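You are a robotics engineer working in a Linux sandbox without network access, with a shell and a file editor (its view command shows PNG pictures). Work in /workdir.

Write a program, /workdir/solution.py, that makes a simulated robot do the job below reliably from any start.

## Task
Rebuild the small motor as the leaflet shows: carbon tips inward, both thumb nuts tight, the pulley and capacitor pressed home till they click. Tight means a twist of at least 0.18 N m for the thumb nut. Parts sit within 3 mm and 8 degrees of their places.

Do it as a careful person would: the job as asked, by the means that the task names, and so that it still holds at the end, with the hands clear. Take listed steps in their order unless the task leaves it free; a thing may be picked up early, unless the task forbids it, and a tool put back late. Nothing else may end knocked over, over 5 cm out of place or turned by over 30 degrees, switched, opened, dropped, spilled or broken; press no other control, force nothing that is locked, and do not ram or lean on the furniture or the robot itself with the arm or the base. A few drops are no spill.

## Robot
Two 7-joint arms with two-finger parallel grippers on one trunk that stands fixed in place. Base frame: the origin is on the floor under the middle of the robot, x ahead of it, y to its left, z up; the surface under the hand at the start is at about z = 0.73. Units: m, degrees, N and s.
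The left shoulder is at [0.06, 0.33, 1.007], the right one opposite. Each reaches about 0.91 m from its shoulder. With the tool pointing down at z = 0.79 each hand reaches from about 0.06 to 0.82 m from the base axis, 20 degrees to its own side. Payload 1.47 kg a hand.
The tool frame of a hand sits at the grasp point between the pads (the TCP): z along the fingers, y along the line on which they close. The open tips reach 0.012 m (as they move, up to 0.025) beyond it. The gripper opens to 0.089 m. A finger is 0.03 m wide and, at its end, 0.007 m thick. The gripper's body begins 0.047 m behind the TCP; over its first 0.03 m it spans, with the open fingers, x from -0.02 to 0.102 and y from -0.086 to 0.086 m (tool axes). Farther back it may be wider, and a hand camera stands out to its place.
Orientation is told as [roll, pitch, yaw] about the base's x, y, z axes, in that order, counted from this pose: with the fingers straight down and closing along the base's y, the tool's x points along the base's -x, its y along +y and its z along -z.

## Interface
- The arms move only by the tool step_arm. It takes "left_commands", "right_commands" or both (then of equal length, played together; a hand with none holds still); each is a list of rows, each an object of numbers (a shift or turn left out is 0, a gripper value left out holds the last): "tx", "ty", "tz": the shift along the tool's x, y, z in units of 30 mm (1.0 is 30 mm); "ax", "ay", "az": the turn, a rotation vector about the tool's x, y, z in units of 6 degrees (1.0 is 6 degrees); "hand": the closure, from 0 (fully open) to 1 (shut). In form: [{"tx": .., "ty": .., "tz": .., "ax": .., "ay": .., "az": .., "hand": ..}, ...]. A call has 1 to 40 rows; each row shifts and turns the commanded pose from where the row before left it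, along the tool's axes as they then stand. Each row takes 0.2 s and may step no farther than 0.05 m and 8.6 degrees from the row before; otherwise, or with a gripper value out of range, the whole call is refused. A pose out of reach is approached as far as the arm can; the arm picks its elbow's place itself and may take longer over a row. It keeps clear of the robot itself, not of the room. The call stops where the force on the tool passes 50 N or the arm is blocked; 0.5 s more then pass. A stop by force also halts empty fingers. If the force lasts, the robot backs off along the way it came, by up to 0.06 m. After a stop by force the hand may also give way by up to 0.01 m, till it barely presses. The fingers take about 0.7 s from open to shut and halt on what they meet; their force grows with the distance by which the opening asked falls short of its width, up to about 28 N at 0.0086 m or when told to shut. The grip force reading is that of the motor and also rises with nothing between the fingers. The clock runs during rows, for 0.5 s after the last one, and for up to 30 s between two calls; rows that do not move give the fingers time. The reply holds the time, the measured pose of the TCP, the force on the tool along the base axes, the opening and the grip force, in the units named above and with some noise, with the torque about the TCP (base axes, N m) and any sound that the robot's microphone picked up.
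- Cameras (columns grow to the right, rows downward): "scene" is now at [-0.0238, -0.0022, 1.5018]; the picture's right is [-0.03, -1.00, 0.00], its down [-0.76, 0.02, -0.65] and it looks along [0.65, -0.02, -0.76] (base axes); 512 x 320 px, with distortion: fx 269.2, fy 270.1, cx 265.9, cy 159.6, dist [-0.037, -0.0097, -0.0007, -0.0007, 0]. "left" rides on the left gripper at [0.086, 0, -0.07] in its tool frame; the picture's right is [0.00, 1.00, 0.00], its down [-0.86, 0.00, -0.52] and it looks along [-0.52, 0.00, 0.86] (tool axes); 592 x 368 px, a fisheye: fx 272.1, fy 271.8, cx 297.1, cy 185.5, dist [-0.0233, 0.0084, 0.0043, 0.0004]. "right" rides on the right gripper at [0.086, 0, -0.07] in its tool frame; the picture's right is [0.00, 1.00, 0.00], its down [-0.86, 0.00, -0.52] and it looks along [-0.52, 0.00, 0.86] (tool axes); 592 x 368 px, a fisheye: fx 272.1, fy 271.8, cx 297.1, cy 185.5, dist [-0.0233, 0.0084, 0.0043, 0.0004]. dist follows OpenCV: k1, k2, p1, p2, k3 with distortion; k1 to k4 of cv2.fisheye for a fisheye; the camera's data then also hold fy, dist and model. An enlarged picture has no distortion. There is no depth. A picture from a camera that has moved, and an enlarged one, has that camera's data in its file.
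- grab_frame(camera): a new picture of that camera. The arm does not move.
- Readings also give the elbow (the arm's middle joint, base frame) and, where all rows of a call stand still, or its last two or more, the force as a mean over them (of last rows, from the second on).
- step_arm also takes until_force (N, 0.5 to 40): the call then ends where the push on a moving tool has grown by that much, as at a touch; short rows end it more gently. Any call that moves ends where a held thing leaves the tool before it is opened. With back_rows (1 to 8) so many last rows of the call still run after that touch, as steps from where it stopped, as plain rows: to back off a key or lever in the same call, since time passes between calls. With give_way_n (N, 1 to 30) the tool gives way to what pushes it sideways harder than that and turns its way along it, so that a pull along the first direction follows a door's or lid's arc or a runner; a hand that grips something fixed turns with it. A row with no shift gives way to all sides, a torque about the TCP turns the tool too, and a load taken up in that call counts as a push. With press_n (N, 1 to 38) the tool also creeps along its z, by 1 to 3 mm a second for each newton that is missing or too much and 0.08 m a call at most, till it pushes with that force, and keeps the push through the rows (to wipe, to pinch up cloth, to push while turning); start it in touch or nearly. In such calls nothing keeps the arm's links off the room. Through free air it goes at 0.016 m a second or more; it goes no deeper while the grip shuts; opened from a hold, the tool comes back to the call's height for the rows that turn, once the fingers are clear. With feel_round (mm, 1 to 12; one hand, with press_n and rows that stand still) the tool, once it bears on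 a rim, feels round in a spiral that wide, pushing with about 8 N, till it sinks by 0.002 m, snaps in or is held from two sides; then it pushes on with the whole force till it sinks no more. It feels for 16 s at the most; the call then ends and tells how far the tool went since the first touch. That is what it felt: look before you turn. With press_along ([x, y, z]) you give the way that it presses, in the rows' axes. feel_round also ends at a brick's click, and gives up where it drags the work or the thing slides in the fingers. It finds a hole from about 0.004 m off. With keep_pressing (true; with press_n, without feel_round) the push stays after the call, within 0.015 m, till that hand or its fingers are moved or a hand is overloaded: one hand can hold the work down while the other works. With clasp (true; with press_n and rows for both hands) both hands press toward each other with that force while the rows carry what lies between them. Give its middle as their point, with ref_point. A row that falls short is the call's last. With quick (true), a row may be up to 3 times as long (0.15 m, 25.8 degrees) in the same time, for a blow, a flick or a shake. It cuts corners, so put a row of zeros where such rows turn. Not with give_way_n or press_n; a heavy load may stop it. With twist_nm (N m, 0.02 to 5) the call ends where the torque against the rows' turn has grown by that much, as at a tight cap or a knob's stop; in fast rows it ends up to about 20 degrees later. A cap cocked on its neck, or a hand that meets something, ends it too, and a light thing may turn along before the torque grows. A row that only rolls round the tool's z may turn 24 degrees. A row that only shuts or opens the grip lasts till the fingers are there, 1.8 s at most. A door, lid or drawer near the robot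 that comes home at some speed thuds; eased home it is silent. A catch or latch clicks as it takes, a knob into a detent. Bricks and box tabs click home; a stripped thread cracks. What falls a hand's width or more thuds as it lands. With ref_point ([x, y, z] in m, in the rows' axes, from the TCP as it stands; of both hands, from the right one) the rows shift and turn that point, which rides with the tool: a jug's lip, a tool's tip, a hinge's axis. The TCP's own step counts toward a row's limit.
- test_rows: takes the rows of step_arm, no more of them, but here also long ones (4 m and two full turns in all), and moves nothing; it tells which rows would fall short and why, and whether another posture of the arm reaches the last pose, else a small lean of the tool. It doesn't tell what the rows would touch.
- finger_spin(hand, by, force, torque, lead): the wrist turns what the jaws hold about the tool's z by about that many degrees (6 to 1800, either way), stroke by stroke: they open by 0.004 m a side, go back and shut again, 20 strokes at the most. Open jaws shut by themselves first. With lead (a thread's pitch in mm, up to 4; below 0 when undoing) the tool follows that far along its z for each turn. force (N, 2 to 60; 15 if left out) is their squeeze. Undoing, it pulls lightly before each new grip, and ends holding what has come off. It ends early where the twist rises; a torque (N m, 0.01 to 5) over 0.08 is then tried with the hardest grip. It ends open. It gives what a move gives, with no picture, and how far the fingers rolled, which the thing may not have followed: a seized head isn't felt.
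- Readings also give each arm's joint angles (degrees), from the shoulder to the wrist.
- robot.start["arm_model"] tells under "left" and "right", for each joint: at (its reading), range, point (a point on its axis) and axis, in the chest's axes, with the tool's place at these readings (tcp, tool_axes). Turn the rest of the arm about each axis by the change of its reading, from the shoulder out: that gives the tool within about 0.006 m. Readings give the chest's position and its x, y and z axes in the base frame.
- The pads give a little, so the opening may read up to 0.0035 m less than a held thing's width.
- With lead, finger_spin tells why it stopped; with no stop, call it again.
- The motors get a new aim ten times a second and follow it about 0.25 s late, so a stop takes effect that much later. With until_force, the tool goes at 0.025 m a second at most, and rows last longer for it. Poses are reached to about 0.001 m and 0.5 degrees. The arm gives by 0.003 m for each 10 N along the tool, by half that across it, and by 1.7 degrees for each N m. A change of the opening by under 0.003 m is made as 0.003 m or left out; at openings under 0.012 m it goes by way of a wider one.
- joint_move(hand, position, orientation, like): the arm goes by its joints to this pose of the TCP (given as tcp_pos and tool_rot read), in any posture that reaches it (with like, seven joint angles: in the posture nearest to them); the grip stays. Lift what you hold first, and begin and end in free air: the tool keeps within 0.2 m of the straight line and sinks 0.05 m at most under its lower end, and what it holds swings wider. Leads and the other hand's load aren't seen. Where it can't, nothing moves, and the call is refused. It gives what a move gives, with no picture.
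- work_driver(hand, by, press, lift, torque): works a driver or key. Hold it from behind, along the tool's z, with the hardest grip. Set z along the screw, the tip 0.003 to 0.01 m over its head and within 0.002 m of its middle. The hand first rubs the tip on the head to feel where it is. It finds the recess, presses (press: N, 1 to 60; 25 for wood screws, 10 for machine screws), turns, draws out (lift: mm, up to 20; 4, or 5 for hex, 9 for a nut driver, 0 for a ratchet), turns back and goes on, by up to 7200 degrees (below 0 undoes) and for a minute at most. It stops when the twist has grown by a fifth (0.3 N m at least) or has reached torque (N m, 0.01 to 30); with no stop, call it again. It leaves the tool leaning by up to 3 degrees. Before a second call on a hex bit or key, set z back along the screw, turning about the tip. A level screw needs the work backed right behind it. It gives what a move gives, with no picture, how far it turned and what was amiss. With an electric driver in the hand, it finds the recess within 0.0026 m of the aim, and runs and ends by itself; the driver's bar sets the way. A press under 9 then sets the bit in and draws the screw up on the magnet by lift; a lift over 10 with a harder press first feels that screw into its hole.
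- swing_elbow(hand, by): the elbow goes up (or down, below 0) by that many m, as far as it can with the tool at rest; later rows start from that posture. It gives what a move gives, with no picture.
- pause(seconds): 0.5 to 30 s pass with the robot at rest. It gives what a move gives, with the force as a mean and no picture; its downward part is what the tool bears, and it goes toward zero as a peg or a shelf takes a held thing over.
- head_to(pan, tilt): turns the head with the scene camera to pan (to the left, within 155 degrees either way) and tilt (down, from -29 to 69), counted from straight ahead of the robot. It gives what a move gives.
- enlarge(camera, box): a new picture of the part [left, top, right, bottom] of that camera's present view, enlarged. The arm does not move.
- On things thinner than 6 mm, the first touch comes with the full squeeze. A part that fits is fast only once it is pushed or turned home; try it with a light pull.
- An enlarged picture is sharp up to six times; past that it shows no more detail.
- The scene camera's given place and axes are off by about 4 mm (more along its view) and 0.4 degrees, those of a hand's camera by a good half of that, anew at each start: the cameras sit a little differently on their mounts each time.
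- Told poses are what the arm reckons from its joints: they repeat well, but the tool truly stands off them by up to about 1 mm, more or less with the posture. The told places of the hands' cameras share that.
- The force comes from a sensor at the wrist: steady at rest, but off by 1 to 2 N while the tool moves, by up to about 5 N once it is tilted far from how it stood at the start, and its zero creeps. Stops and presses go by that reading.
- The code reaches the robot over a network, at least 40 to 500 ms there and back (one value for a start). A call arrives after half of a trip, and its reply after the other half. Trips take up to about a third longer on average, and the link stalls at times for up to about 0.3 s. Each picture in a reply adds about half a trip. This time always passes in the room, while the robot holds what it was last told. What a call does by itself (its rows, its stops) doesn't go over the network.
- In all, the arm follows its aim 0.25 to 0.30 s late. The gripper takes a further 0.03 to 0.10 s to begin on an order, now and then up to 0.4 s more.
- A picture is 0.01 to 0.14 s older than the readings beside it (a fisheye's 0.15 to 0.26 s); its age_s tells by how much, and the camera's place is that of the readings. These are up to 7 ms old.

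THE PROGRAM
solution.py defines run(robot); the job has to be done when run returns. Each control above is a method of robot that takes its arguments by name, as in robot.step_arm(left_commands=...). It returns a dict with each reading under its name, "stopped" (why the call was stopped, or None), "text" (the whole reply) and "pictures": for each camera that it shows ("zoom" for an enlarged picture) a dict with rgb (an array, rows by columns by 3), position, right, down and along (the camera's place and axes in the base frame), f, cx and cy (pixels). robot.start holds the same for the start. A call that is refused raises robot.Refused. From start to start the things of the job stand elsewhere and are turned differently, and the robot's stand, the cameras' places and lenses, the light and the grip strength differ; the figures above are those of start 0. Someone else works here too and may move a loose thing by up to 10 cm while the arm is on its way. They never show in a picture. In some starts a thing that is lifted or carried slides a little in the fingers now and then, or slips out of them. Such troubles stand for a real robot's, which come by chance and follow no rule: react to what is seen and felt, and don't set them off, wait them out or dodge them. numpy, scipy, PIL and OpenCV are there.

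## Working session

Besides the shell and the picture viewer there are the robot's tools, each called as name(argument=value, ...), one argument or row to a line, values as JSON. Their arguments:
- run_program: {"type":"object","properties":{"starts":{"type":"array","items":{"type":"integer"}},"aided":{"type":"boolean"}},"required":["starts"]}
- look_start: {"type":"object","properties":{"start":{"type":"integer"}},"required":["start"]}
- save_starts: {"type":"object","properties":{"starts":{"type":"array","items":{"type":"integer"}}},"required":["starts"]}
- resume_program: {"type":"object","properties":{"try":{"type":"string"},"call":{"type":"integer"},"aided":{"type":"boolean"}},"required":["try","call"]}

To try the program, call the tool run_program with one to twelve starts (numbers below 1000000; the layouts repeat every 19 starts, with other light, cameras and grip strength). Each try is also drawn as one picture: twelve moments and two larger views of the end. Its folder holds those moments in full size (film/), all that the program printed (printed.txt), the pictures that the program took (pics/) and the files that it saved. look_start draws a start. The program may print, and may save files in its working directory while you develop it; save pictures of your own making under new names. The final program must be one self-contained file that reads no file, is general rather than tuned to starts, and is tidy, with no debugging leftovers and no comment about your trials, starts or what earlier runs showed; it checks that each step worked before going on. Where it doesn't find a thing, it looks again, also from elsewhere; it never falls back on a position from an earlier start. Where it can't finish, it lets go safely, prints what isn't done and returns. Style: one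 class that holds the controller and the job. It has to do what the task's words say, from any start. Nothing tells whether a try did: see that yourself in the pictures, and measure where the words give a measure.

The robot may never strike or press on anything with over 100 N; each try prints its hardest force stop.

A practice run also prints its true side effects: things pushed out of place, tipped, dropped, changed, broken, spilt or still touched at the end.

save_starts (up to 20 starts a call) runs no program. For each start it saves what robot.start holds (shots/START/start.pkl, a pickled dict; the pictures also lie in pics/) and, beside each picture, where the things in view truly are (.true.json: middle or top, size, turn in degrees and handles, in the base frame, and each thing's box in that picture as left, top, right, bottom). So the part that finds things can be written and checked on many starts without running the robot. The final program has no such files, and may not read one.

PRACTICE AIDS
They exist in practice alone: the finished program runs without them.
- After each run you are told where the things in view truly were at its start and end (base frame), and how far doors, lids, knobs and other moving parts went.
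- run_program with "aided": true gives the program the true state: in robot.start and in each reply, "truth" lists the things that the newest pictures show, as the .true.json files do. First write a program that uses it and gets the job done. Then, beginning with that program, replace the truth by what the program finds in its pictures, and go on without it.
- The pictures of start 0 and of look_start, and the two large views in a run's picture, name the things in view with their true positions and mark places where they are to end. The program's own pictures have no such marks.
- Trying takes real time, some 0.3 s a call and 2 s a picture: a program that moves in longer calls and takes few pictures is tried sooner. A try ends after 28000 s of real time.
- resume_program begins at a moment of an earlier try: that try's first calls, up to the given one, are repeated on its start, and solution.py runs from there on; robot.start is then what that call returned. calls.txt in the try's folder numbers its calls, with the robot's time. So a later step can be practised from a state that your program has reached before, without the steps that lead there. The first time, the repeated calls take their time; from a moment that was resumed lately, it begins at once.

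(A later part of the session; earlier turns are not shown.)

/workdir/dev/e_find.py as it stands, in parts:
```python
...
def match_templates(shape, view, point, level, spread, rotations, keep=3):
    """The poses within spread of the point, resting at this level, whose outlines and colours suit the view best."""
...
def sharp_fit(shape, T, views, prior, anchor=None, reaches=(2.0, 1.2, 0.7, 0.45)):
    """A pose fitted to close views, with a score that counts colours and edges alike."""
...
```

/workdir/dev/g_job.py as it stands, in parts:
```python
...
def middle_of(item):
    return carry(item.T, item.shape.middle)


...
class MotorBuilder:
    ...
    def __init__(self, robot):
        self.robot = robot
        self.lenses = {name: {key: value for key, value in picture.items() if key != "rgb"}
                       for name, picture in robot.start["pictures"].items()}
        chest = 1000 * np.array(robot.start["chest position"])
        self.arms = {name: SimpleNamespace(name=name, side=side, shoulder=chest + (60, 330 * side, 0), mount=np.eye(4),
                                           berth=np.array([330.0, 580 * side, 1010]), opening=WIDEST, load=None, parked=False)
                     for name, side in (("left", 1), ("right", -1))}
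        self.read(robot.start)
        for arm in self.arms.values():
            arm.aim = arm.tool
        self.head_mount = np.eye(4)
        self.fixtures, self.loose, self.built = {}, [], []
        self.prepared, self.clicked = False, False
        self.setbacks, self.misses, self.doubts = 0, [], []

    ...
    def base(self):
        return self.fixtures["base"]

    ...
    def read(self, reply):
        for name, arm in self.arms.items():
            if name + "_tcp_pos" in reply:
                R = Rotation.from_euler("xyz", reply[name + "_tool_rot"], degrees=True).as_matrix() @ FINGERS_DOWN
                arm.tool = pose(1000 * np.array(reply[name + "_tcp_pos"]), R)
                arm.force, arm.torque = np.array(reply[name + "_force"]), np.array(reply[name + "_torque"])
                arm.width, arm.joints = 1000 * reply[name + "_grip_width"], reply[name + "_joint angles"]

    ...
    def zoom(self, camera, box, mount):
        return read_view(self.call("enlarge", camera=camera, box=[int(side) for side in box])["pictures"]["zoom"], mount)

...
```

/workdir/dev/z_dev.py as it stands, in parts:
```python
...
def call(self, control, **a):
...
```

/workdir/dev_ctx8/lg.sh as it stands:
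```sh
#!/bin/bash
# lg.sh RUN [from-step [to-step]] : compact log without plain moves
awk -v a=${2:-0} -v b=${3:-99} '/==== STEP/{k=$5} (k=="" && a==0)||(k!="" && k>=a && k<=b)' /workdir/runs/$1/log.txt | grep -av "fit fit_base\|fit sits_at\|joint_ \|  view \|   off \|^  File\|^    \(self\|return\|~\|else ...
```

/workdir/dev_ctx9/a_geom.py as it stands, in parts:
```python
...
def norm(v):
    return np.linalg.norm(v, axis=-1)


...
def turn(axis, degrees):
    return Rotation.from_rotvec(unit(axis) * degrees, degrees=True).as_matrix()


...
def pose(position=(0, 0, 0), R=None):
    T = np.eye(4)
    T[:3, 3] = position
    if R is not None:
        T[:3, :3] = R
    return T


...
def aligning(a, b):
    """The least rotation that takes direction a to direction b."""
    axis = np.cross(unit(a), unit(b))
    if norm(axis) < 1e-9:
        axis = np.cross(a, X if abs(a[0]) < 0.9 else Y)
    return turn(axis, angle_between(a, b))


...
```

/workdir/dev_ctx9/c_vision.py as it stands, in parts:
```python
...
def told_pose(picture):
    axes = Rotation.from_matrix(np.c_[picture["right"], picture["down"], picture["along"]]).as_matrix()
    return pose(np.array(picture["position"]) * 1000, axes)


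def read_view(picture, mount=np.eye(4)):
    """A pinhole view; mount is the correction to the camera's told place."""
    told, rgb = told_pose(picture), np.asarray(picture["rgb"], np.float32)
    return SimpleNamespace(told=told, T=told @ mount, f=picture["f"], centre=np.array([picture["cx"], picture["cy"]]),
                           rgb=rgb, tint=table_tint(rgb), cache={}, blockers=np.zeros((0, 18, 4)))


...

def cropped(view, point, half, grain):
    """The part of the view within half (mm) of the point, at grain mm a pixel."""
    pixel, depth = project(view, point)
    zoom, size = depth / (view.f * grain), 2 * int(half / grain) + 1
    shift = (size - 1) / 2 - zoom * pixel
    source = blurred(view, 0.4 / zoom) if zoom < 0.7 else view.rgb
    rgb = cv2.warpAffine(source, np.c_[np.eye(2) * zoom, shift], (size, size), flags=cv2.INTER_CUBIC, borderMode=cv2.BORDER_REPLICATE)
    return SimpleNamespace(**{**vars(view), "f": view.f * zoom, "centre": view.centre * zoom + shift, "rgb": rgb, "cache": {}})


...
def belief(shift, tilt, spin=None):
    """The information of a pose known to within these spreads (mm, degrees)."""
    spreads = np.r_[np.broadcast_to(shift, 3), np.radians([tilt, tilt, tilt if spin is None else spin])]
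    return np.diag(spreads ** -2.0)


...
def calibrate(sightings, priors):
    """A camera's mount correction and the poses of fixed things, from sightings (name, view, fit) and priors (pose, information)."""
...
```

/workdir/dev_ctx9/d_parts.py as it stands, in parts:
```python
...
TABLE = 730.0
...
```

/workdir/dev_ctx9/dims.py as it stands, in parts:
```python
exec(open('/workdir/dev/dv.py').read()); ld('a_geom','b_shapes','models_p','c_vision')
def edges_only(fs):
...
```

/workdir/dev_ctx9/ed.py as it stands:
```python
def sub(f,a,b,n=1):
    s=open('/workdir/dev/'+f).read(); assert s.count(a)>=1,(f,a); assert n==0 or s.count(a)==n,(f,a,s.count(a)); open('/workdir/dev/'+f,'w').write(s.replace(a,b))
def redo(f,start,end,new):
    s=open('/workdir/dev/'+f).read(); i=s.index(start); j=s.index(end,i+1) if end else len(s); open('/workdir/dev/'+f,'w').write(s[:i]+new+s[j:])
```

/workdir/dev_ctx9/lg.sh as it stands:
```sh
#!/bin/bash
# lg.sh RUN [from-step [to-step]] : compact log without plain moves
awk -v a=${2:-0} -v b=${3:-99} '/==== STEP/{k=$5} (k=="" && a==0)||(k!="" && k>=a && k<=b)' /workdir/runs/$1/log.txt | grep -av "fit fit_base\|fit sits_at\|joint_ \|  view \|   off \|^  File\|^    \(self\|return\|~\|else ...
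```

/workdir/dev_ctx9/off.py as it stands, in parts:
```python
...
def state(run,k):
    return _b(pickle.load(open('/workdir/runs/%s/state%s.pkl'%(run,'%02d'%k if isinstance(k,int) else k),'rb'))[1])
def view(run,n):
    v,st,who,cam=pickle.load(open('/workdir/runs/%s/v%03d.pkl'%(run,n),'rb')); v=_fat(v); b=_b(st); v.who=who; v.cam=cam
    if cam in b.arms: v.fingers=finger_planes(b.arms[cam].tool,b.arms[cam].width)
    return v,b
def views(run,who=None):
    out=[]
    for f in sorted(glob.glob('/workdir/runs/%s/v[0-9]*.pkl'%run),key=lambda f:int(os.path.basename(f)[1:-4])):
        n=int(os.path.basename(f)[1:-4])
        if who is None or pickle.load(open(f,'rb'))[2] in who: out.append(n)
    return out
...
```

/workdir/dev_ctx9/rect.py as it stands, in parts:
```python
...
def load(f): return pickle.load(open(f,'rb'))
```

```bash
cd /workdir; cat > /tmp/e.py <<'E'
exec(open('/workdir/dev/ed.py').read())
redo('c_vision','def read_view','def cropped','''def read_view(picture, mount, cast):
    """A pinhole view; mount is the correction to the camera's told place, cast the tone in which it mostly shows the table."""
    told, rgb = told_pose(picture), np.asarray(picture["rgb"], np.float32)
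    return SimpleNamespace(told=told, T=told @ mount, f=picture["f"], centre=np.array([picture["cx"], picture["cy"]]),
                           rgb=rgb, tint=table_tint(rgb, cast), cache={}, blockers=np.zeros((0, 18, 4)))


def tones(rgb):
    level = np.log(np.maximum(rgb, 0) + 6)
    return np.stack([level[..., 0] - level[..., 1], level[..., 2] - level[..., 1], level.mean(-1)], -1)


def lit_tones(rgb):
    found = tones(cv2.resize(np.asarray(rgb, np.float32), (96, 96), interpolation=cv2.INTER_AREA)).reshape(-1, 3)
    return found[found[:, 2] > 3.7]


def colour_cast(rgb):
    """The tone of the table in a wide picture, in which it is the greenest thing of any size."""
    found = lit_tones(rgb)
    green = found[(found[:, :2].max(1) < 0.05) & (found[:, :2].sum(1) < -0.2)]
    if len(green) < 100:
        return np.array([-0.16, -0.17, 4.55])
    return np.median(green[green[:, 0] < np.percentile(green[:, 0], 15) + 0.1], 0)


def table_tint(rgb, cast):
    """The tone that the table has in this picture, judged by the table itself or else by a board."""
    found = lit_tones(rgb) - cast
    green = found[(found[:, 0] < 0.1) & (found[:, 1] < 0.22)]
    wood = found - (0.335, -0.14, 0.47)
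    chosen = green if len(green) > 400 else wood[norm(wood[:, :2]) < 0.13]
    if len(chosen) < 100:
        return cast
    return cast + np.median(chosen[chosen[:, 2] >= np.percentile(chosen[:, 2], 20)], 0)


''')
sub('g_job','''        chest = 1000 *''','''        self.casts = {name: colour_cast(picture["rgb"]) for name, picture in robot.start["pictures"].items()}
        chest = 1000 *''')
sub('g_job','''        return read_view(self.call("enlarge", camera=camera, box=[int(side) for side in box])["pictures"]["zoom"], mount)''','''        reply = self.call("enlarge", camera=camera, box=[int(side) for side in box])
        return read_view(reply["pictures"]["zoom"], mount, self.casts[camera])''')
E
cat dev/ed.py; python /tmp/e.py; grep -n "read_view\|table_tint" dev/*.py; cat dev/z_dev.py; W=230 dev/lg.sh 028_start78 363 470 | head -70
```

```text
def sub(f,a,b,n=1):
    s=open('/workdir/dev/'+f).read(); assert s.count(a)>=1,(f,a); assert n==0 or s.count(a)==n,(f,a,s.count(a)); open('/workdir/dev/'+f,'w').write(s.replace(a,b))
def redo(f,start,end,new):
    s=open('/workdir/dev/'+f).read(); i=s.index(start); j=s.index(end,i+1) if end else len(s); open('/workdir/dev/'+f,'w').write(s[:i]+new+s[j:])
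dev/c_vision.py:8:def read_view(picture, mount=np.eye(4)):
dev/c_vision.py:12:                           rgb=rgb, tint=table_tint(rgb), cache={}, blockers=np.zeros((0, 18, 4)))
dev/c_vision.py:20:def table_tint(rgb):
dev/dv.py:6:    p=pickle.load(open(f if f.endswith('.pkl') else '/workdir/runs/'+f+'.pkl','rb')); v=read_view(p) if mount is None else read_view(p,mount); v.pic=p; return v
dev/g_job.py:199:        return read_view(self.call("enlarge", camera=camera, box=[int(side) for side in box])["pictures"]["zoom"], mount)
dev/tru.py:15:    return read_view(p)


# ======== dev only
import pickle, time, traceback, sys, base64, zlib
_LOG = open("log.txt", "w")
_N = [0, 0.0, 0]; _TF = open("truth.pkl", "wb")
def L(*a):
    _LOG.write("[%d %.0f] " % (_N[0], _N[1]) + " ".join(str(np.round(x, 2)) if isinstance(x, (np.ndarray, float, np.floating)) else str(x) for x in a) + "\n"); _LOG.flush()
np.set_printoptions(suppress=True, linewidth=200)
def _pd(T):
    return "%s z%s yaw%.1f" % (np.round(T[:3, 3], 1), np.round(T[:3, 2], 3), np.degrees(np.arctan2(T[1, 0], T[0, 0])))
def _slim(o):
    if isinstance(o, SimpleNamespace):
        if hasattr(o, "planes"): return ("SHAPE", [k for k, v in SHAPES.items() if v is o][0])
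        return SimpleNamespace(**{k: (v.astype(np.uint8) if k == "rgb" else {} if k == "cache" else _slim(v)) for k, v in vars(o).items()})
    if isinstance(o, dict): return {k: _slim(v) for k, v in o.items()}
    if isinstance(o, list): return [_slim(v) for v in o]
    return o
def _fat(o):
    if isinstance(o, tuple) and len(o) == 2 and isinstance(o[0], str) and o[0] == "SHAPE": return SHAPES[o[1]]
    if isinstance(o, SimpleNamespace): return SimpleNamespace(**{k: v.astype(np.float32) if k == "rgb" else _fat(v) for k, v in vars(o).items()})
    if isinstance(o, dict): return {k: _fat(v) for k, v in o.items()}
    if isinstance(o, list): return [_fat(v) for v in o]
    return o
def _state(b): return _slim({k: v for k, v in vars(b).items() if k != "robot"})
_call = MotorBuilder.call
def call(self, control, **a):
    try: r = _call(self, control, **a)
    except _RuntimeError: _N[0] += 1; raise
    _N[0] += 1; _N[1] = r.get("t", _N[1])
    if r.get("truth"): _TR[0] = r["truth"]; pickle.dump((_N[0], r["truth"]), _TF); _TF.flush()
    if control == "enlarge": return r
    h = a.get("hand") or ("left" if "left_commands" in a else "right" if "right_commands" in a else None)
    arm = self.arms.get(h); extra = {k: v for k, v in a.items() if "commands" not in k and k != "hand"}
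    snd = [l for l in r["text"].split("\n") if not l.startswith(("left_", "right_", "t:", "chest", "head", "truth")) and "joints allow" not in l]
    if control == "finger_spin": snd.append(str(r.get("fingers rolled")))
    if arm is None: L(control, extra, snd)
    else: L(" ", control[:6], h[0], len(a.get(h + "_commands", [])), extra or "", np.round(arm.tool[:3, 3], 1), "F", np.round(arm.force, 1), "M", arm.torque, "w%.1f" % arm.width, np.round(arm.joints).astype(int) if twisted(arm.joints) else "", *[l.replace("the force on the tool changed by as much as was asked; the commanded pose now lies on the row's line, as far along as the tool got", "FORCE") for l in snd if l.strip()])
    return r
MotorBuilder.call = call
_drive = MotorBuilder.drive
def drive(self, arm, poses, **o):
    r = _drive(self, arm, poses, **o); d = difference(arm.tool, poses[-1])
    if norm(d[:3]) > 0.9 or norm(d[3:]) > 0.006: L("     off", np.round(d[:3], 1), np.round(np.degrees(d[3:]), 1))
    return r
MotorBuilder.drive = drive
_zoom = MotorBuilder.zoom
def zoom(self, camera, box, mount):
    v = _zoom(self, camera, box, mount); v.n = _N[0]
    st = _state(self); st.pop("head", None)
    pickle.dump((_slim(v), st, sys._getframe(2).f_code.co_name, camera), open("v%03d.pkl" % v.n, "wb")); L("  view", camera, np.round(box), sys._getframe(2).f_code.co_name)
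    return v
MotorBuilder.zoom = zoom
_sharp = sharp_fit
def sharp_fit(shape, T, view, *a, **k):
    f = _sharp(shape, T, view, *a, **k); who = sys._getframe(1).f_code.co_name
    if who not in ("locate_resting", "<listcomp>", "<lambda>", "follow_up", "calibrate_hand", "calibrate_head"):
        d = difference(f.T, T); L("    fit", who, [k for k, v in SHAPES.items() if v is shape][0], "sup%.2f sc%.2f" % (f.support, f.score), _pd(f.T), "d", np.round(d[:3], 1), np.round(np.degrees(d[3:]), 1))
    return f
def _wrap(name, after):
    f = getattr(MotorBuilder, name)
    def g(self, *a, **k):
        t0 = time.process_time(); r = f(self, *a, **k); after(self, r, time.process_time() - t0, *a); return r
    setattr(MotorBuilder, name, g)
def _gd(o):
    t = o.tool; return "yaw%.0f lean%.0f roll%.0f c%.1f l%.1f" % (np.degrees(np.arctan2(t[1, 1], t[0, 1])) - 90, np.degrees(np.arcsin(t[2, 0])), np.degrees(np.arcsin(t[2, 1])), o.cost, o.lift)
def _md(m): return "%s %s" % (np.round(m[:3, 3], 2), np.round(rotvec(m[:3, :3]), 2))
_wrap("plan", lambda s, r, t, part, *a: r[2] is None or L("    plan", part.kind, "%.1f" % r[0], r[1].hand, "w", r[1].hold.width, np.round(r[1].hold.T[:3, 3]), _gd(r[1]), "|", _gd(r[2]), "" if getattr(r[2], "final", 0) else "STAGE"))
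_wrap("note", lambda s, r, t, part, *a: L("    note", part.kind, "sc%.2f" % part.score, np.round(middle_of(part), 1), "z%s" % np.round(part.T[:3, 2], 2), _tr(part)))
_wrap("calibrate_hand", lambda s, r, t, arm: L("MOUNT", arm.name, _md(arm.mount), "base", _pd(s.base.T)))
_wrap("calibrate_head", lambda s, r, t, v: L("MOUNT head", _md(s.head_mount), *[k + " " + _pd(f.T) for k, f in s.fixtures.items()]))
_wrap("find_parts", lambda s, r, t, *a: L("PARTS %.0fs" % t, *["%s %.2f %s up%.1f;" % (p.kind, p.score, np.round(middle_of(p)).astype(int), p.T[2, 2]) for p in s.loose if p.kind in a[1]]))
_TR = [[]]
_NM = {'ball bearing':'bearing','brush plate':'plate','brush holder':'holder','spacer sleeve':'sleeve','small stator':'stator','wound rotor':'rotor','cooling fan':'fan','bearing bracket':'bracket','thumb nut':'nut'}
def _tr(part):
    c = [t for t in _TR[0] if _NM.get(t["name"], t["name"]) == part.kind and "centre" in t]
    if not c: return ""
    t = min(c, key=lambda t: norm(1000 * np.array(t["centre"]) - middle_of(part)))
    return "ERR%s tilt %.1f/%s" % (np.round(middle_of(part) - 1000 * np.array(t["centre"]), 1), angle_between(part.T[:3, 2], Z), t.get("tilt"))
def _sight(s, r, t, arm):
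    p = arm.load; c = pose(p.shape.middle); d = difference(p.grip @ c, p.taken @ c); L("    sight", p.kind, np.round(d[:3], 1), np.round(np.degrees(d[3:]), 1), _tr(p))
_wrap("sight", _sight)
def _glimpse(s, arm):
    px = raw_pixel(s.lenses["scene"], s.head.T, middle_of(arm.load)); c = np.clip(px - (48, 26), 0, (416, 260)); s.zoom("scene", (*c, *(c + (96, 60))), s.head_mount)
_wrap("sight", lambda s, r, t, arm: GLIMPSE and _glimpse(s, arm))
GLIMPSE = False
_held = fit_held
def fit_held(*a):
    f = _held(*a); L("    held sup%.2f sc%.2f" % (f.support, f.score)); return f
_wrap("lower", lambda s, r, t, arm, seat, place, end, free: L("    SHORT %.1f gate %.1f end %.1f dF" % (r, place.gates[0], end), np.round(arm.force - free, 1)))
_wrap("free_spots", lambda s, r, t, *a: L("    spots", *[np.round(p) for p in r]))
_sits = sits_at
def sits_at(shape, T, view):
    r = _sits(shape, T, view); L("    SITS", r, len(view), _tr(SimpleNamespace(kind=[k for k, v in SHAPES.items() if v is shape][0], T=T, shape=shape))); return r
_locate = locate
def locate(*a):
    f = _locate(*a); f and (f.score < 0.9) and L("    locate sc%.2f sup%.2f" % (f.score, f.support)); return f
_follow = follow_up
def follow_up(*a):
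    f = _follow(*a); (f.score < 0.9) and L("    follow sc%.2f sup%.2f" % (f.score, f.support)); return f
def _guard(name):
    f = getattr(MotorBuilder, name)
    def g(self, *a):
        k = len(self.built)
        if name != "prepare":
            L("==== STEP", k, KINDS[k], "call", _N[0], name if name != "fit" else "")
            self._recover = name == "recover"
            pickle.dump((_N[0], _state(self)), open("state%02d%s.pkl" % (k, "_%d" % _N[0] if self.setbacks else ""), "wb"))
            if k >= UNTIL: raise KeyboardInterrupt
        try: return f(self, *a)
        except RuntimeError: raise
        except Exception: L("!!!! ERROR", traceback.format_exc()); print(traceback.format_exc()[-500:]); raise
    setattr(MotorBuilder, name, g)
for _name in ("fit", "recover", "prepare"): _guard(_name)
SABOTAGE = []
_come = MotorBuilder.come_over
def come_over(self, arm, leave, place):
    if arm.load.kind in SABOTAGE:
        SABOTAGE.remove(arm.load.kind); s = np.random.default_rng(int(arm.aim[0, 3] * 10)).uniform(0, 0.85)
        goal = self.raised(arm, pose(arm.aim[:3, 3] * (1 - s) + leave.tool[:3, 3] * s, arm.aim[:3, :3])[None])[0]
        self.travel(arm, within_reach(arm.shoulder, goal)); o = arm.opening; self.grip(arm, o + 20); self.grip(arm, o)
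        raise RuntimeError("test drop at %.2f" % s)
    return _come(self, arm, leave, place)
MotorBuilder.come_over = come_over
_RuntimeError = RuntimeError
class RuntimeError(_RuntimeError):
    def __init__(self, m): super().__init__(m); L("!!!! SETBACK", m); print("[%d] %s" % (_N[0], m))
def run(robot):
    b = MotorBuilder(robot)
    try:
        if STATES:
            here = np.r_[b.arms["left"].tool[:3, 3], b.arms["right"].tool[:3, 3]]
            sts = [pickle.loads(zlib.decompress(base64.b64decode(s))) for s in STATES]
            n, st = min(sts, key=lambda s: norm(here - np.r_[s[1]["arms"]["left"].tool[:3, 3], s[1]["arms"]["right"].tool[:3, 3]]))
            vars(b).update(_fat(st)); b.read(robot.start); _N[0] = n; b.prepared = True
            if st.get("_recover"): b.recover()
        if "experiment" in globals(): experiment(b)
        else: b.run()
    except KeyboardInterrupt: pass
    except Exception: L(traceback.format_exc()); print(traceback.format_exc()[-600:])
    pickle.dump((_N[0], _state(b)), open("state_end.pkl", "wb"))
    print("built", len(b.built), "t", _N[1], "calls", _N[0], "cpu %.0f" % time.process_time())Traceback (most recent call last):
  File "/tmp/e.py", line 2, in <module>
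    redo('c_vision','def read_view','def cropped','''def read_view(picture, mount, cast):
    ~~~~^^^^^^^^^^^^^^^^^^^^^^^^^^^^^^^^^^^^^^^^^^^^^^^^^^^^^^^^^^^^^^^^^^^^^^^^^^^^^^^^^
        """A pinhole view; mount is the correction to the camera's told place, cast the tone in which it mostly shows the table."""
        ^^^^^^^^^^^^^^^^^^^^^^^^^^^^^^^^^^^^^^^^^^^^^^^^^^^^^^^^^^^^^^^^^^^^^^^^^^^^^^^^^^^^^^^^^^^^^^^^^^^^^^^^^^^^^^^^^^^^^^^^^^^
    ...<34 lines>...
    
    
    ''')
    ^^^^
  File "<string>", line 4, in redo
FileNotFoundError: [Errno 2] No such file or directory: '/workdir/dev/c_vision'
```

```bash
cd /workdir; sed -i "s/'c_vision'/'c_vision.py'/; s/'g_job'/'g_job.py'/" /tmp/e.py; python /tmp/e.py; grep -c colour_cast dev/c_vision.py dev/g_job.py; W=210 dev/lg.sh 028_start78 375 440 | head -70
```

```text
dev/c_vision.py:1
dev/g_job.py:1
```

```bash
cd /workdir; cat dev/lg.sh; awk '/==== STEP 15/{f=1} f' runs/028_start78/log.txt | grep -v "^\[[0-9 ]*\]     *fit" | cut -c1-190 | sed -n 14,75p
```

```text
#!/bin/bash
# lg.sh RUN [from-step [to-step]] : compact log without plain moves
awk -v a=${2:-0} -v b=${3:-99} '/==== STEP/{k=$5} (k=="" && a==0)||(k!="" && k>=a && k<=b)' /workdir/runs/$1/log.txt | grep -av "fit fit_base\|fit sits_at\|joint_ \|  view \|   off \|^  File\|^    \(self\|return\|~\|else\|raise\)\|^  *[~^]" | awk '!/step_a [lr] [0-9]+  \[/ || /stopped|reach|sound|heard/' | awk '/ plan /{p=$0;next} /==== STEP/{p=""} /until_force/&&p{print p;p=""} {print}' | sed 's/  */ /g; s/M \[[^]]*\]//; s/\[ /[/g' | cut -c1-${W:-210}
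[369 969]   step_a l 9 {'until_force': 6} [ 446.6 -101.3  773.7] F [ 0.2  0.1 -0.1] M [0.   0.02 0.  ] w34.9 
[369 969]      off [ 0.3 -0.2  0.3] [-0.   0.1 -0.3]
[370 970]   step_a l 1  [ 446.6 -101.2  773.7] F [ 0.4  0.2 -0.2] M [0.   0.02 0.  ] w25.6 
[370 970]      off [ 0.3 -0.1  0.3] [-0.   0.1 -0.3]
[371 974]   step_a l 16  [537.  207.3 928.3] F [ 0.3  0.1 -0.8] M [ 0.    0.03 -0.01] w25.6 
[371 974]      off [ 1.3 -0.3  0.6] [ 0.1  0.  -0.3]
[372 974]   view left [252.   0. 434. 182.] register
[373 974]   view left [246. 185. 349. 289.] close_up
[373 974]     held sup0.93 sc1.17
[373 974]     sight nut [0.5 0.5 0.1] [-0.2  1.4 -0. ] ERR[-0.2 -0.2 -0.5] tilt 1.2/0
[374 978]   step_a l 2  [555.1 189.5 927.6] F [ 0.3  0.1 -0.9] M [-0.01  0.02  0.  ] w25.6 
[374 978]      off [ 0.7 -0.3 -0.5] [ 0.1 -0.1  0.2]
[375 979]   step_a l 5 {'until_force': 8} [554.7 189.8 907. ] F [ 0.1  0.1 -0.5] M [-0.01 -0.01 -0.01] w25.6 
[376 980]   step_a l 2  [554.7 189.8 907.4] F [ 0.   0.1 -0.7] M [-0.01 -0.01 -0.01] w25.6 
[377 983]   step_a l 12 {'until_force': 6} [554.9 189.6 899.9] F [0.5 0.  0. ] M [0.03 0.03 0.  ] w24.8  stopped in row 7 (left hand): FORCE
[377 983]      off [ 0.5 -0.2 10. ] [ 0.1 -0.1 -0.3]
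[377 983]     SHORT 8.0 gate 9.6 end -2.0 dF [ 0.5 -0.1  0.7]
[378 984]   step_a l 3  [554.4 189.7 907.8] F [ 0.2  0.3 -0.7] M [-0.02  0.02 -0.02] w24.8 
[379 984]   view left [247. 185. 350. 288.] close_up
[379 984]     held sup0.88 sc1.15
[379 984]     sight nut [0.5 0.7 0.3] [-0.3  1.8  0. ] ERR[-1.4 -0.4 -0.2] tilt 0.3/0
[380 986]   step_a l 2  [553.5 190.8 907.7] F [ 0.2  0.3 -1. ] M [-0.02  0.   -0.02] w24.8 
[380 986]      off [-0.2  0.1  0. ] [-0.2  0.3  0.2]
[381 988]   step_a l 12 {'until_force': 6} [554.4 190.5 900.2] F [ 3.2 -1.6 -1.7] M [-0.05 -0.08 -0.02] w24.8  stopped in row 9 (left hand): FORCE
[381 988]      off [ 0.7 -0.2 10.1] [-0.4  0.1  0.1]
[381 988]     SHORT 8.1 gate 9.6 end -2.0 dF [ 3.  -1.9 -0.7]
[382 990]   step_a l 3  [553.4 191.  907.8] F [ 0.2  0.2 -0.6] M [-0.02  0.01 -0.01] w24.8 
[382 990]      off [-1.   0.5  0.1] [0.1 0.3 0.1]
[383 990]   view left [247. 184. 351. 288.] close_up
[383 990]     held sup0.90 sc1.17
[383 990]     sight nut [1.8 0.8 0.5] [-0.3  2.3  0. ] ERR[-0.7 -1.1  0.6] tilt 0.6/0
[384 992]   step_a l 2  [554.5 190.2 907.9] F [ 0.1  0.3 -0.7] M [-0.03 -0.01 -0.01] w24.8 
[384 992]      off [-0.5  0.7 -0. ] [ 0.2 -0.2 -0.3]
[385 993]   step_a l 2  [554.4 189.  907.7] F [ 0.2  0.1 -0.9] M [ 0.    0.02 -0.01] w24.8 
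[385 993]      off [-0.6 -0.5 -0.2] [ 0.2 -0.2 -0.3]
[386 994]   step_a l 2  [555.3 189.1 908.5] F [ 0.1  0.  -0.4] M [ 0.01  0.   -0.01] w24.8 
[387 997]   step_a l 12 {'until_force': 6} [554.6 189.9 900.5] F [0.2 0.  0.1] M [ 0.02  0.05 -0.01] w24.8  stopped in row 9 (left hand): FORCE
[387 997]      off [-0.3  0.4 10.2] [ 0.1 -0.2  0.2]
[387 997]     SHORT 8.2 gate 9.6 end -2.0 dF [0.1 0.  0.5]
[388 998]   step_a l 3  [555.5 189.9 908.5] F [ 0.6  0.  -0.6] M [ 0.01  0.06 -0.02] w24.8 
[388 998]      off [0.9 0.  0.6] [-0.1  0.2  0. ]
[389 998]   view left [247. 182. 351. 286.] close_up
[389 998]     held sup0.89 sc1.15
[389 998]     sight nut [2.3 0.8 0.7] [-0.4  2.9  0. ] ERR[-0.3 -1.2  1.1] tilt 0.5/0
[390 1000]   step_a l 2  [553.2 189.7 907.8] F [-0.1  0.2 -0.7] M [-0.02 -0.02 -0.01] w24.8 
[390 1000]      off [ 0.2 -0.1 -0.3] [ 0.1  0.2 -0.3]
[391 1002]   step_a l 12 {'until_force': 6} [554.2 190.1 901.1] F [ 3.5  0.1 -0.8] M [-0.02 -0.02  0.01] w24.8  stopped in row 7 (left hand): FORCE
[391 1002]      off [ 1.3  0.3 10.6] [0.  0.  0.3]
[391 1002]     SHORT 8.6 gate 9.6 end -2.0 dF [ 3.6 -0.1 -0.1]
[392 1003]   step_a l 3  [552.3 189.4 908.3] F [ 0.6  0.2 -0.6] M [-0.02  0.07 -0.02] w24.8 
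[392 1003]      off [-1.9 -0.7  0.2] [0. 0. 0.]
[393 1003]   view left [247. 181. 351. 285.] close_up
[393 1003]     held sup0.91 sc1.18
[393 1003]     sight nut [3.1 0.6 0.7] [-0.5  4.   0. ] ERR[-0.  -2.   0.8] tilt 1.1/0
[394 1005]   step_a l 2  [554.  191.2 908.1] F [ 0.4  0.  -0.7] M [ 0.01  0.04 -0.01] w24.8 
[395 1006]   step_a l 2  [553.8 191.2 908.1] F [ 0.2  0.2 -0.8] M [-0.02  0.02  0.  ] w24.8 
[396 1007]   step_a l 2  [554.9 192.2 907.8] F [ 0.8  0.4 -0.8] M [-0.05  0.1   0.  ] w24.8 
[396 1007]      off [ 0.6  0.6 -0.4] [-0.1  0.1 -0. ]
[397 1010]   step_a l 12 {'until_force': 6} [553.8 190.6 902.3] F [ 0.9 -2.5 -0.4] M [ 0.08  0.04 -0.02] w24.8  stopped in row 8 (left hand): FORCE
[397 1010]      off [-0.5 -1.  11.7] [-0.1 -0.  -0.1]
[397 1010]     SHORT 9.7 gate 9.6 end -2.0 dF [ 0.1 -2.9  0.4]
[398 1011]   step_a l 3  [553.9 191.9 908.2] F [ 0.4 -0.1 -0.9] M [ 0.02  0.05 -0.01] w24.8 
```

```bash
cd /workdir; for r in runs/02[0-8]_start*; do awk -v r=$(basename $r) '/==== STEP/{k=$5;n=0} (k==15||k==16){ if(/sight nut/){s=$0; sub(/.*sight nut/,"",s)} if(/until_force.: 6/){u=$0; sub(/.*6}/,"",u); sub(/\(.*/,"",u); sub(/M \[[^]]*\]/,"",u)} if(/ plan nut/){p=$0; sub(/.*\|/,"",p)} if(/SHORT/&&n++<1){print substr(r,1,11),k,$4,u,s,p}}' $r/log.txt; done | sed 's/  */ /g; s/stopped in //' | cut -c1-200; grep -n '"nut"' -B1 -A6 dev/d_parts.py | head -40; grep -n "STUD_TOP" dev/*.py | head -3
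```

```text
020_start1 15 7.0 [655. -10.9 899.1] F [ 0. -0.7 0. ] w26.0 j11,-13 row 11 [ 0.3 -0.4 -0.2] [ 0.2 1.6 -0. ] ERR[-1. -1.2 0.6] tilt 1.6/0 yaw-135 lean-0 roll-0 c1.3 l0.0 
020_start1 16 6.9 [654.8 -90.8 899.3] F [-0.2 -0.6 0. ] w25.3 j10,-20 row 7 [ 0.6 -0.3 -0. ] [-0.3 1.9 0. ] ERR[-0.4 -1.1 0.1] tilt 2.0/0 yaw-134 lean-0 roll-0 c0.1 l0.0 
021_start40 15 6.5 [553.8 191. 899.4] F [ 0.5 -0.6 0.6] w24.9 j15,62 row 8 [ 0.3 -0.5 -0.1] [0.1 1. 0. ] ERR[-0.5 0.3 -0.3] tilt 0.8/1 yaw-135 lean-0 roll0 c0.1 l0.0 
021_start40 16 7.1 [554.3 111.8 899.4] F [-0.2 0.1 0.3] w25.5 j57,16 row 9 [-1.4 0.8 -0.5] [ 0.2 1.9 -0. ] ERR[-16.8 -97.6 34.4] tilt 1.7/0 yaw-135 lean-0 roll0 c0.8 l0.0 
021_start45 15 7.3 [654.4 140. 899.4] F [ 0.8 -0.2 0. ] w24.8 j2,-26 row 10 [-0.1 0.4 0.1] [0.1 0.4 0. ] ERR[-0.9 0.2 -0.2] tilt 0.4/0 yaw-225 lean-0 roll0 c0.0 l0.0 
021_start45 16 6.6 [654.4 60.2 898.9] F [ 1. -0.5 -0.1] w25.6 j34,-8 row 10 [0.2 0.5 0.1] [ 0.1 0.5 -0. ] ERR[-18. -63.1 33.5] tilt 0.5/0 yaw-225 lean-0 roll0 c0.5 l0.0 
021_start56 15 7.5 [705.7 188.7 899.4] F [0.6 0.3 0.1] w24.8 j19,-26 row 8 [ 0.5 -0.4 -0. ] [0. 1.7 0. ] ERR[ 1.2 -1.4 0.2] tilt 1.5/0 yaw-225 lean-0 roll0 c0.8 l0.0 
021_start56 16 6.5 [706.3 108.2 898.9] F [0. 0.8 0.5] w24.8 j24,-18 row 10 [-0.1 -0.5 0.1] [0.1 0.1 0. ] ERR[-17. -61.9 33.4] tilt 0.4/0 yaw-225 lean0 roll-0 c1.6 l0.0 
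024_start76 15 6.4 [605.9 39.6 898.9] F [0.1 0.6 1.2] w24.8 row 10 [-0.7 0.4 -0.1] [-0.1 1.8 0. ] ERR[120.3 251.8 154.2] tilt 2.0/0 yaw-135 lean0 roll0 c0.7 l0.0 
024_start76 16 6.8 [605.1 -40.8 899.6] F [0.5 0.2 1.1] w25.6 row 8 [-0.5 0.4 -0.1] [ 0.2 0.9 -0. ] ERR[ 0.2 -1.5 0.2] tilt 0.9/0 yaw-135 lean-0 roll-0 c0.0 l0.0 
024_start84 15 6.4 [554. 39.4 898.9] F [ 1.3 -0.7 -0.1] w25.6 row 8 [ 0.4 -0.2 -0. ] [-0.1 0.5 0. ] ERR[-0.8 -0.6 -0.2] tilt 0.6/0 yaw-135 lean-0 roll-0 c0.0 l0.0 
024_start84 16 6.4 [553.8 -40.8 899.1] F [ 0.7 -0.9 0.2] w24.8 row 9 [-0.8 -0. -0. ] [-0. -1.1 0. ] ERR[-19.2 -98.9 34.2] tilt 1.3/0 yaw-135 lean-0 roll-0 c0.0 l0.0 
024_start85 15 7.0 [655.5 -7.7 899.8] F [0.8 0.8 0.1] w25.9 stops so far: 1, the hardest at 50 N row 10 [-0.8 1.2 -0.2] [-0.1 0.8 -0. ] ERR[ 90.2 271.7 154.1] tilt 0.6/0 yaw-135 lean-0 roll-0 c1.3 l0.
024_start85 16 7.5 [655.9 -87.5 899.8] F [1.5 1. 0.1] w25.6 stops so far: 1, the hardest at 50 N row 10 [-0.6 1.3 -0.2] [-0.2 1.6 -0. ] ERR[ 0.4 -0.2 0.3] tilt 1.3/1 yaw-135 lean-0 roll0 c0.1 l0.0 
025_start80 15 6.7 [554.8 -10.3 899.8] F [ 0.5 -0.1 -0.4] w25.1 row 10 [-0.6 -0.1 -0.2] [-0.1 1.2 0. ] ERR[102.2 215.3 154.5] tilt 1.8/0 yaw-135 lean-0 roll0 c0.0 l0.0 
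025_start80 16 7.1 [555. -90.1 899.4] F [ 0. -0.1 0.1] w25.1 row 9 [-0.2 -0.1 -0. ] [-0.1 2.3 0. ] ERR[-0.7 -1.4 0.4] tilt 2.0/0 yaw-135 lean-0 roll-0 c0.0 l0.0 
025_start81 15 6.1 [706.1 89. 899.4] F [-1.1 0.9 -0.3] w25.7 row 10 [0. 0.6 0.1] [-0.1 0.2 -0. ] ERR[-10. 214.3 154.6] tilt 0.4/0 yaw-225 lean-0 roll0 c1.8 l0.0 
025_start82 15 6.8 [555.5 89.8 898.8] F [ 0.5 -0.1 0.3] w25.9 row 10 [ 0.7 -1.1 0. ] [-0. 1.1 -0. ] ERR[-0.1 0.8 -0.5] tilt 1.3/0 yaw-135 lean-0 roll-0 c0.3 l0.0 
025_start82 16 6.7 [555.4 10.1 898.8] F [ 0.2 -0.2 0.1] w24.8 row 10 [-0.6 -1. -0.1] [ 0.1 0.4 -0. ] ERR[-18.5 -95.6 34.2] tilt 0.4/0 yaw-135 lean-0 roll0 c0.0 l0.0 
025_start86 15 7.0 [556. 189.3 899.4] F [-0.1 -3.3 -0.5] w24.8 row 10 [-0. -0.1 -0. ] [-0.1 1.3 0. ] ERR[-0.6 0.8 -0.8] tilt 1.3/1 yaw-225 lean-0 roll0 c0.0 l0.0 
025_start86 16 6.3 [554.4 110.6 899.2] F [ 0.2 -1. -0.6] w24.8 row 10 [ 0.3 -0.5 0.2] [ 0.2 0.1 -0. ] ERR[-17. -60.7 33.9] tilt 0.2/0 yaw-225 lean-0 roll0 c0.0 l0.0 
026_start81 16 6.3 [704.6 10.3 899.3] F [-0.1 0.6 0. ] w25.0 row 12 [0.4 0.8 0.3] [-0.1 0.8 -0. ] ERR[-0.2 -0.9 -0.2] tilt 1.0/0 yaw-240 lean6 roll0 c2.2 l0.0 
027_start87 15 7.0 [555.4 40. 898.8] F [0.2 0.4 0. ] w24.8 row 7 [-0.9 -1. 0.1] [-0. 0.4 -0. ] ERR[ 0.8 0.7 -0.1] tilt 0.2/0 yaw-225 lean-0 roll0 c0.0 l0.0 
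027_start87 16 6.6 [553.7 -41.5 899.4] F [ 0.2 -1. 0.6] w25.2 row 10 [-0. 0.3 0.1] [-0.2 0. -0. ] ERR[-17.5 -96.8 32.7] tilt 0.3/0 yaw-135 lean-0 roll-0 c0.0 l0.0 
027_start88 15 7.0 [655.9 139. 899.8] F [0.2 0. 0. ] w25.6 row 8 [0.5 0.3 0.1] [ 0.2 0.8 -0. ] ERR[ 0.6 -1.2 0.2] tilt 0.6/0 yaw-225 lean-0 roll0 c0.0 l0.0 
027_start88 16 6.6 [656.4 58.6 899.7] F [ 0.2 -0.1 0.6] w25.6 row 10 [0.6 0.8 0.1] [-0.3 1.2 -0. ] ERR[-18.2 -64. 33.9] tilt 1.4/0 yaw-225 lean0 roll-0 c0.5 l0.0 
027_start89 15 6.3 [604.6 -10.9 899.4] F [-0.1 -0.1 0.5] w25.2 row 10 [-0.1 -0.3 0. ] [ 0.1 0. -0. ] ERR[110.5 296.1 153.9] tilt 0.1/0 yaw-135 lean-0 roll-0 c0.0 l0.0 
027_start89 16 6.7 [604.8 -90.4 898.8] F [0.3 0. 0.2] w24.8 row 8 [-0.1 -0.3 -0.1] [0. 0.3 0. ] ERR[-0.5 0.2 -0.2] tilt 0.2/0 yaw-135 lean-0 roll-0 c0.0 l0.0 
027_start92 15 6.9 [555.3 89.1 900.3] F [-3.1 2.4 0.8] w25.6 row 7 [-0.7 0.7 0. ] [ 0.1 0.2 -0. ] ERR[-0.4 -1.2 -0.2] tilt 0.3/0 yaw-225 lean-0 roll0 c0.0 l0.0 
027_start92 16 7.0 [556.6 11.5 899.1] F [0.6 0.4 0.4] w25.6 row 10 [-0.6 0.7 -0.1] [-0.3 2. 0. ] ERR[ -19.3 -100. 34.6] tilt 2.2/0 yaw-136 lean-0 roll-0 c0.0 l0.0 
028_start78 15 8.0 [554.9 189.6 899.9] F [0.5 0. 0. ] w24.8 row 7 [0.5 0.5 0.1] [-0.2 1.4 -0. ] ERR[-0.2 -0.2 -0.5] tilt 1.2/0 yaw-225 lean-0 roll0 c0.0 l0.0 
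028_start91 15 8.7 [555.4 -9.3 899.6] F [ 1.2 2.4 -0.6] w25.5 row 7 [0.3 0.6 0.3] [-0.1 1.3 -0. ] ERR[124.9 348.1 151.4] tilt 1.3/0 yaw-135 lean-0 roll-0 c0.0 l0.0 
028_start91 15 8.9 [553.8 -7.9 899. ] F [ 0.5 2.1 -0.6] w25.9 row 6 [-1. -0.4 0.1] [ 0.3 0.6 -0. ] ERR[136.1 340. 150. ] tilt 0.5/0 yaw-105 lean-0 roll-0 c0.1 l0.0 
028_start91 16 8.6 [554.7 -88.4 899.1] F [0.4 0. 0. ] w25.5 row 7 [-0.9 0.5 0.1] [0. 0.5 0. ] ERR[ 0.3 0. -0.2] tilt 0.2/1 yaw-134 lean-0 roll-0 c0.0 l0.0 
028_start93 15 7.6 [555.9 139.4 899.5] F [ 0. -0.1 -0.1] w25.3 row 9 [ 0.9 -0.2 0.1] [-0. 1.5 0. ] ERR[ 0.7 -0.4 -0.4] tilt 1.4/0 yaw-225 lean-0 roll0 c0.0 l0.0 
028_start93 16 7.2 [555.7 60.3 898.8] F [0.2 0.8 0.7] w25.9 row 10 [ 1.1 -0.6 -0.1] [-0.2 3. 0. ] ERR[-16.2 -97.1 34.9] tilt 3.2/0 yaw-135 lean0 roll0 c0.0 l0.0 
154-    "washer": build(washer_features(), 2, mark="steel", rests=[(UPRIGHT, ROUND)], perches=[(LYING, 180)]),
155:    "nut": build(nut_features(), mark="brass", rests=[(UPRIGHT, ROUND), (OVERTURNED, ROUND), (LYING, 360)]),
156-    "capacitor": build(capacitor_features(), mark="blue", rests=[(UPRIGHT, ROUND), (OVERTURNED, ROUND), (LYING, 360)]),
157-    "pulley": build(pulley_features(), mark="black", rests=[(UPRIGHT, ROUND), (OVERTURNED, ROUND), (LYING, 360)]),
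158-}
dev/d_parts.py:6:STUD_TOP = 124.6
dev/d_parts.py:21:        f += solid(circle_points(3, stud, 8), 16, STUD_TOP - 0.5) + rim(3, 107, stud) + rim(1.9, STUD_TOP, stud)
dev/d_parts.py:22:        f += flanks(3, 16, 60, stud) + flanks(3, 60, 107, stud) + flanks(3, 107, STUD_TOP - 1, stud)
```

```bash
cd /workdir; for r in 027_start87 027_start88 027_start92 025_start82 028_start93 028_start78 028_start91; do echo $r $(grep -a "MOUNT right" runs/$r/log.txt | sed 's/.*base//' | cut -c1-22); cat > /tmp/z.py <<E
exec(open('/workdir/dev/off.py').read())
out=[]
for k in range(19):
    try: b=state('$r',k); out.append('%.1f'%b.base.T[2,3])
    except Exception: break
print(' '.join(out))
E
python /tmp/z.py; done; grep -n "^TABLE" dev/*.py; sed -n 1,30p dev/d_parts.py
```

```text
027_start87 [553.7 -1.1 743.9] z
743.9 743.1 743.5 743.8 743.8 743.5 743.5 742.8 743.5 744.3 743.8 743.9 744.0 744.2 743.6 742.9 742.5 742.8 743.0
027_start88 [655.8 100.8 744.2] z
744.2 743.8 743.4 743.6 743.6 743.5 744.0 743.7 743.7 743.7 743.7 743.6 743.7 743.7 744.0 743.3 743.0 743.5 743.2
027_start92 [555.6 49.2 743.8] z
743.8 743.6 743.4 744.2 743.1 743.1 744.1 743.5 744.0 744.3 743.8 743.8 743.8 744.3 743.7 743.4 743.2 742.8 743.2
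025_start82 [554.9 50.5 743.6] z
743.6 742.5 743.2 743.5 742.9 743.1 742.5 742.5 743.2 742.8 743.5 743.5 743.6 743.5 743.0 742.6 743.0 742.6 742.7
028_start93 [554.4 100.3 743.9] z
743.9 742.9 743.5 743.1 743.4 743.0 742.7 742.5 743.6 743.3 743.5 743.3 743.5 742.3 743.4 743.4 742.6 742.8 743.0
028_start78 [555.7 149.1 743.7] z
743.7 742.3 743.2 743.5 742.1 743.1 743.1 742.6 743.4 742.8 743.4 743.5 743.2 742.2 741.9 743.0
028_start91 [555.2 -50.8 741.3] z
741.3 740.9 742.7 741.4 743.2 743.4 742.9 743.1 741.7 740.9 742.2 741.5 740.9 741.2 740.8 740.7 740.8
dev/d_parts.py:7:TABLE = 730.0
# ---------------------------------------------------------------- the things of the job
# Each part has its origin in the middle of its underside and z up, as it sits in the motor.
# The base and the boards have theirs in the middle of the upper face, x to the right and y to the back.

STUDS = ((-40, 0), (40, 0))
STUD_TOP = 124.6
TABLE = 730.0
CLIP = (56, -42)


def base_features():
    f = solid(quartered([(74.45, 52), (67, 59.5)]), -12, 0) + contour(rectangle(-65.05, -14.95, -53.9, -31.75), 0)
    f += patch(circle_points(8, (-55, -43), 6), 0, "paper") + patch(circle_points(8, (-25, -43), 6), 0, "paper")
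    for z, s in itertools.product((0, -11.7), (1, -1)):
        f += line((-62, s * 59.5, z), (62, s * 59.5, z)) + line((s * 74.45, -47, z), (s * 74.45, 47, z))
    for k, (a, b) in enumerate(((1, 1), (-1, 1), (-1, -1), (1, -1))):
        f += rim(12.3, 0, (a * 62.15, b * 47.2), 90 * k, 90 * k + 90)
    f += cylinder(15.4, 0, 6, None, CLIP) + rim(12.75, 6, CLIP) + cylinder(20.7, 0, 4, None) + rim(15.45, 4)
    for stud, post in zip(STUDS, ((0, 41), (0, -41))):
        f += cylinder(7.95, 0, 15.8, None, stud) + cylinder(4.9, 0, 15.8, None, post)
        f += solid(circle_points(3, stud, 8), 16, STUD_TOP - 0.5) + rim(3, 107, stud) + rim(1.9, STUD_TOP, stud)
        f += flanks(3, 16, 60, stud) + flanks(3, 60, 107, stud) + flanks(3, 107, STUD_TOP - 1, stud)
    return f


def board_features(side):
    """A board with its pegs and rails; side is 1 for the left one and -1 for the right one."""
    f = solid(rectangle(-130, 130, -140, 140), -9, 0, "wood") + contour(rectangle(-55, 55, -134, -118), 0)
    for s, a in itertools.product((1, -1), (-1, 0)):
        f += line((130 * a, 140 * s, 0), (130 * a + 130, 140 * s, 0)) + line((130 * s, 140 * a, 0), (130 * s, 140 * a + 140, 0))
```

```bash
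cd /workdir; cat > /tmp/c.py <<'E'
exec(open('/workdir/dev/off.py').read())
import json
np.set_printoptions(linewidth=200,suppress=True,precision=2)
zs=set()
for s in range(1000,1060):
    st=pickle.load(open(f'/workdir/shots/{s}/start.pkl','rb'))
    T=json.load(open(f'/workdir/shots/{s}/pics/000_scene.true.json'))['things']
    zs|={(t['name'],round(t['centre'][2],3)) for t in T if t['name'] in('brush plate','washer') and t['tilt']<1}|{('chest',st['chest position'][2])}
print(sorted(zs))
for r in ['028_start91','028_start78','028_start93','027_start87','027_start88','027_start89','027_start92','025_start82']:
  for cam in ('left','right'):
    S=[]
    for n in views(r,['calibrate_hand']):
        v,b=view(r,n)
        if v.cam!=cam: continue
        base=b.base; v.blockers=v.fingers
        if not S: z0=base.T[2,3]
        starts=match_templates(base.shape,v,middle_of(base),TABLE,12 if S else 45,[turn(Z,a)@base.T[:3,:3] for a in range(-6,7,2)],1)
        fit=sharp_fit(base.shape,starts[0],[v],belief(8,1.5,3),reaches=(5,3,2,1.2,0.7))
        if fit.support>0.4: S.append(('base',v,fit)); last=fit
    T0=pose((*last.T[:2,3],z0),aligning(last.T[:3,2],Z)@last.T[:3,:3])
    tru=np.array([round((T0[0,3]-555)/50)*50+555,round(T0[1,3]/50)*50,744])
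    out=[]
    for z,sz in ((z0,0.7),(744,0.7),(744,0.3)):
        T0[2,3]=z; m,p=calibrate(S,{'base':(T0,belief((10,10,sz),0.15,3))}); out.append('%s m%s'%(np.round(p['base'][:3,3]-tru,1),np.round(m[:3,3],1)))
    print(r,cam[0],len(S),'z0 %.1f'%z0,*out)
E
python /tmp/c.py 2>&1 | grep -v "^ *fit"
```

```text
[('brush plate', 0.751), ('chest', 1.0067), ('chest', 1.0068), ('chest', 1.0069), ('chest', 1.007), ('chest', 1.0071), ('chest', 1.0072), ('washer', 0.748)]
028_start91 l 5 z0 742.0 [-0.   0.4 -0.9] m[ 0.3 -4.4 -0.6] [-0.   0.4 -0.4] m[ 0.3 -4.3 -1. ] [-0.   0.5 -0.2] m[ 0.3 -4.2 -1.3]
028_start91 r 5 z0 743.1 [ 0.2 -0.8 -2.7] m[-0.5  0.9 -2.8] [ 0.2 -0.8 -2.7] m[-0.5  0.9 -2.9] [ 0.1 -0.7 -0.9] m[-0.4  1.3 -4.5]
028_start78 l 5 z0 742.0 [-1.7  0.2 -1.3] m[ 0.6 -1.1 -0.5] [-1.8  0.2 -0.7] m[ 0.6 -1.  -1. ] [-1.8  0.3 -0.3] m[ 0.6 -0.9 -1.4]
028_start78 r 5 z0 742.7 [ 0.7 -0.9 -0.3] m[ 0.6 -0.6  0.2] [ 0.7 -0.9  0. ] m[ 0.5 -0.5 -0.1] [ 0.7 -0.9  0. ] m[ 0.5 -0.5 -0.1]
028_start93 l 5 z0 742.0 [ 0.5 -0.2 -1.1] m[-1.7 -1.8  2.1] [ 0.5 -0.1 -0.6] m[-1.8 -1.7  1.6] [ 0.5 -0.1 -0.2] m[-1.8 -1.7  1.3]
028_start93 r 5 z0 742.9 [-0.6  0.3 -0.1] m[-2.4 -1.6 -2.1] [-0.6  0.3  0.2] m[-2.4 -1.5 -2.4] [-0.6  0.3  0.1] m[-2.4 -1.6 -2.3]
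027_start87 l 5 z0 742.0 [ 0.4  0.8 -0.9] m[ 1.3  0.6 -0.8] [ 0.4  0.9 -0.4] m[ 1.3  0.7 -1.2] [ 0.4  0.9 -0.2] m[ 1.3  0.7 -1.4]
027_start87 r 5 z0 743.1 [-1.3 -1.1 -0.1] m[ 0.8 -1.3  0.7] [-1.3 -1.1  0.1] m[ 0.8 -1.3  0.5] [-1.3 -1.1  0.1] m[ 0.8 -1.3  0.6]
027_start88 l 5 z0 742.0 [-0.3 -0.8 -0.4] m[-0.6  0.8  0.8] [-0.3 -0.8 -0.1] m[-0.6  0.9  0.6] [-0.3 -0.7 -0. ] m[-0.6  0.9  0.5]
027_start88 r 5 z0 743.6 [0.8 0.8 0.2] m[-1.1 -0.4  6.5] [0.8 0.8 0.3] m[-1.1 -0.4  6.4] [0.8 0.8 0.1] m[-1.1 -0.4  6.5]
027_start89 l 5 z0 742.0 [ 0.8  1.3 -1.5] m[-2.4  2.  -0.1] [ 0.8  1.3 -1.1] m[-2.4  2.1 -0.5] [ 0.8  1.4 -0.5] m[-2.4  2.3 -1.1]
027_start89 r 5 z0 742.5 [-0.9 -0.2 -0.2] m[ 2.9 -1.3  1.7] [-0.9 -0.2  0.1] m[ 2.9 -1.2  1.4] [-0.9 -0.2  0. ] m[ 2.9 -1.2  1.5]
027_start92 l 5 z0 742.0 [-0.9 -1.2 -0.6] m[1.8 0.4 4.1] [-0.9 -1.2 -0.2] m[1.8 0.5 3.7] [-0.9 -1.2 -0.1] m[1.8 0.5 3.6]
027_start92 r 5 z0 743.4 [ 0.6 -0.8 -0.2] m[-3.3  1.3 -3. ] [ 0.6 -0.8  0. ] m[-3.3  1.4 -3.2] [ 0.6 -0.8  0. ] m[-3.3  1.4 -3.2]
025_start82 l 5 z0 742.0 [-0.  -0.7 -1.2] m[ 1.3  1.5 -1.3] [-0.  -0.6 -0.7] m[ 1.3  1.6 -1.8] [-0.  -0.6 -0.3] m[ 1.3  1.7 -2.2]
025_start82 r 5 z0 742.8 [-0.1  0.5 -0.4] m[ 1.2 -1.4  7.9] [-0.1  0.4 -0.1] m[ 1.3 -1.3  7.7] [-0.1  0.4 -0. ] m[ 1.3 -1.3  7.6]
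```

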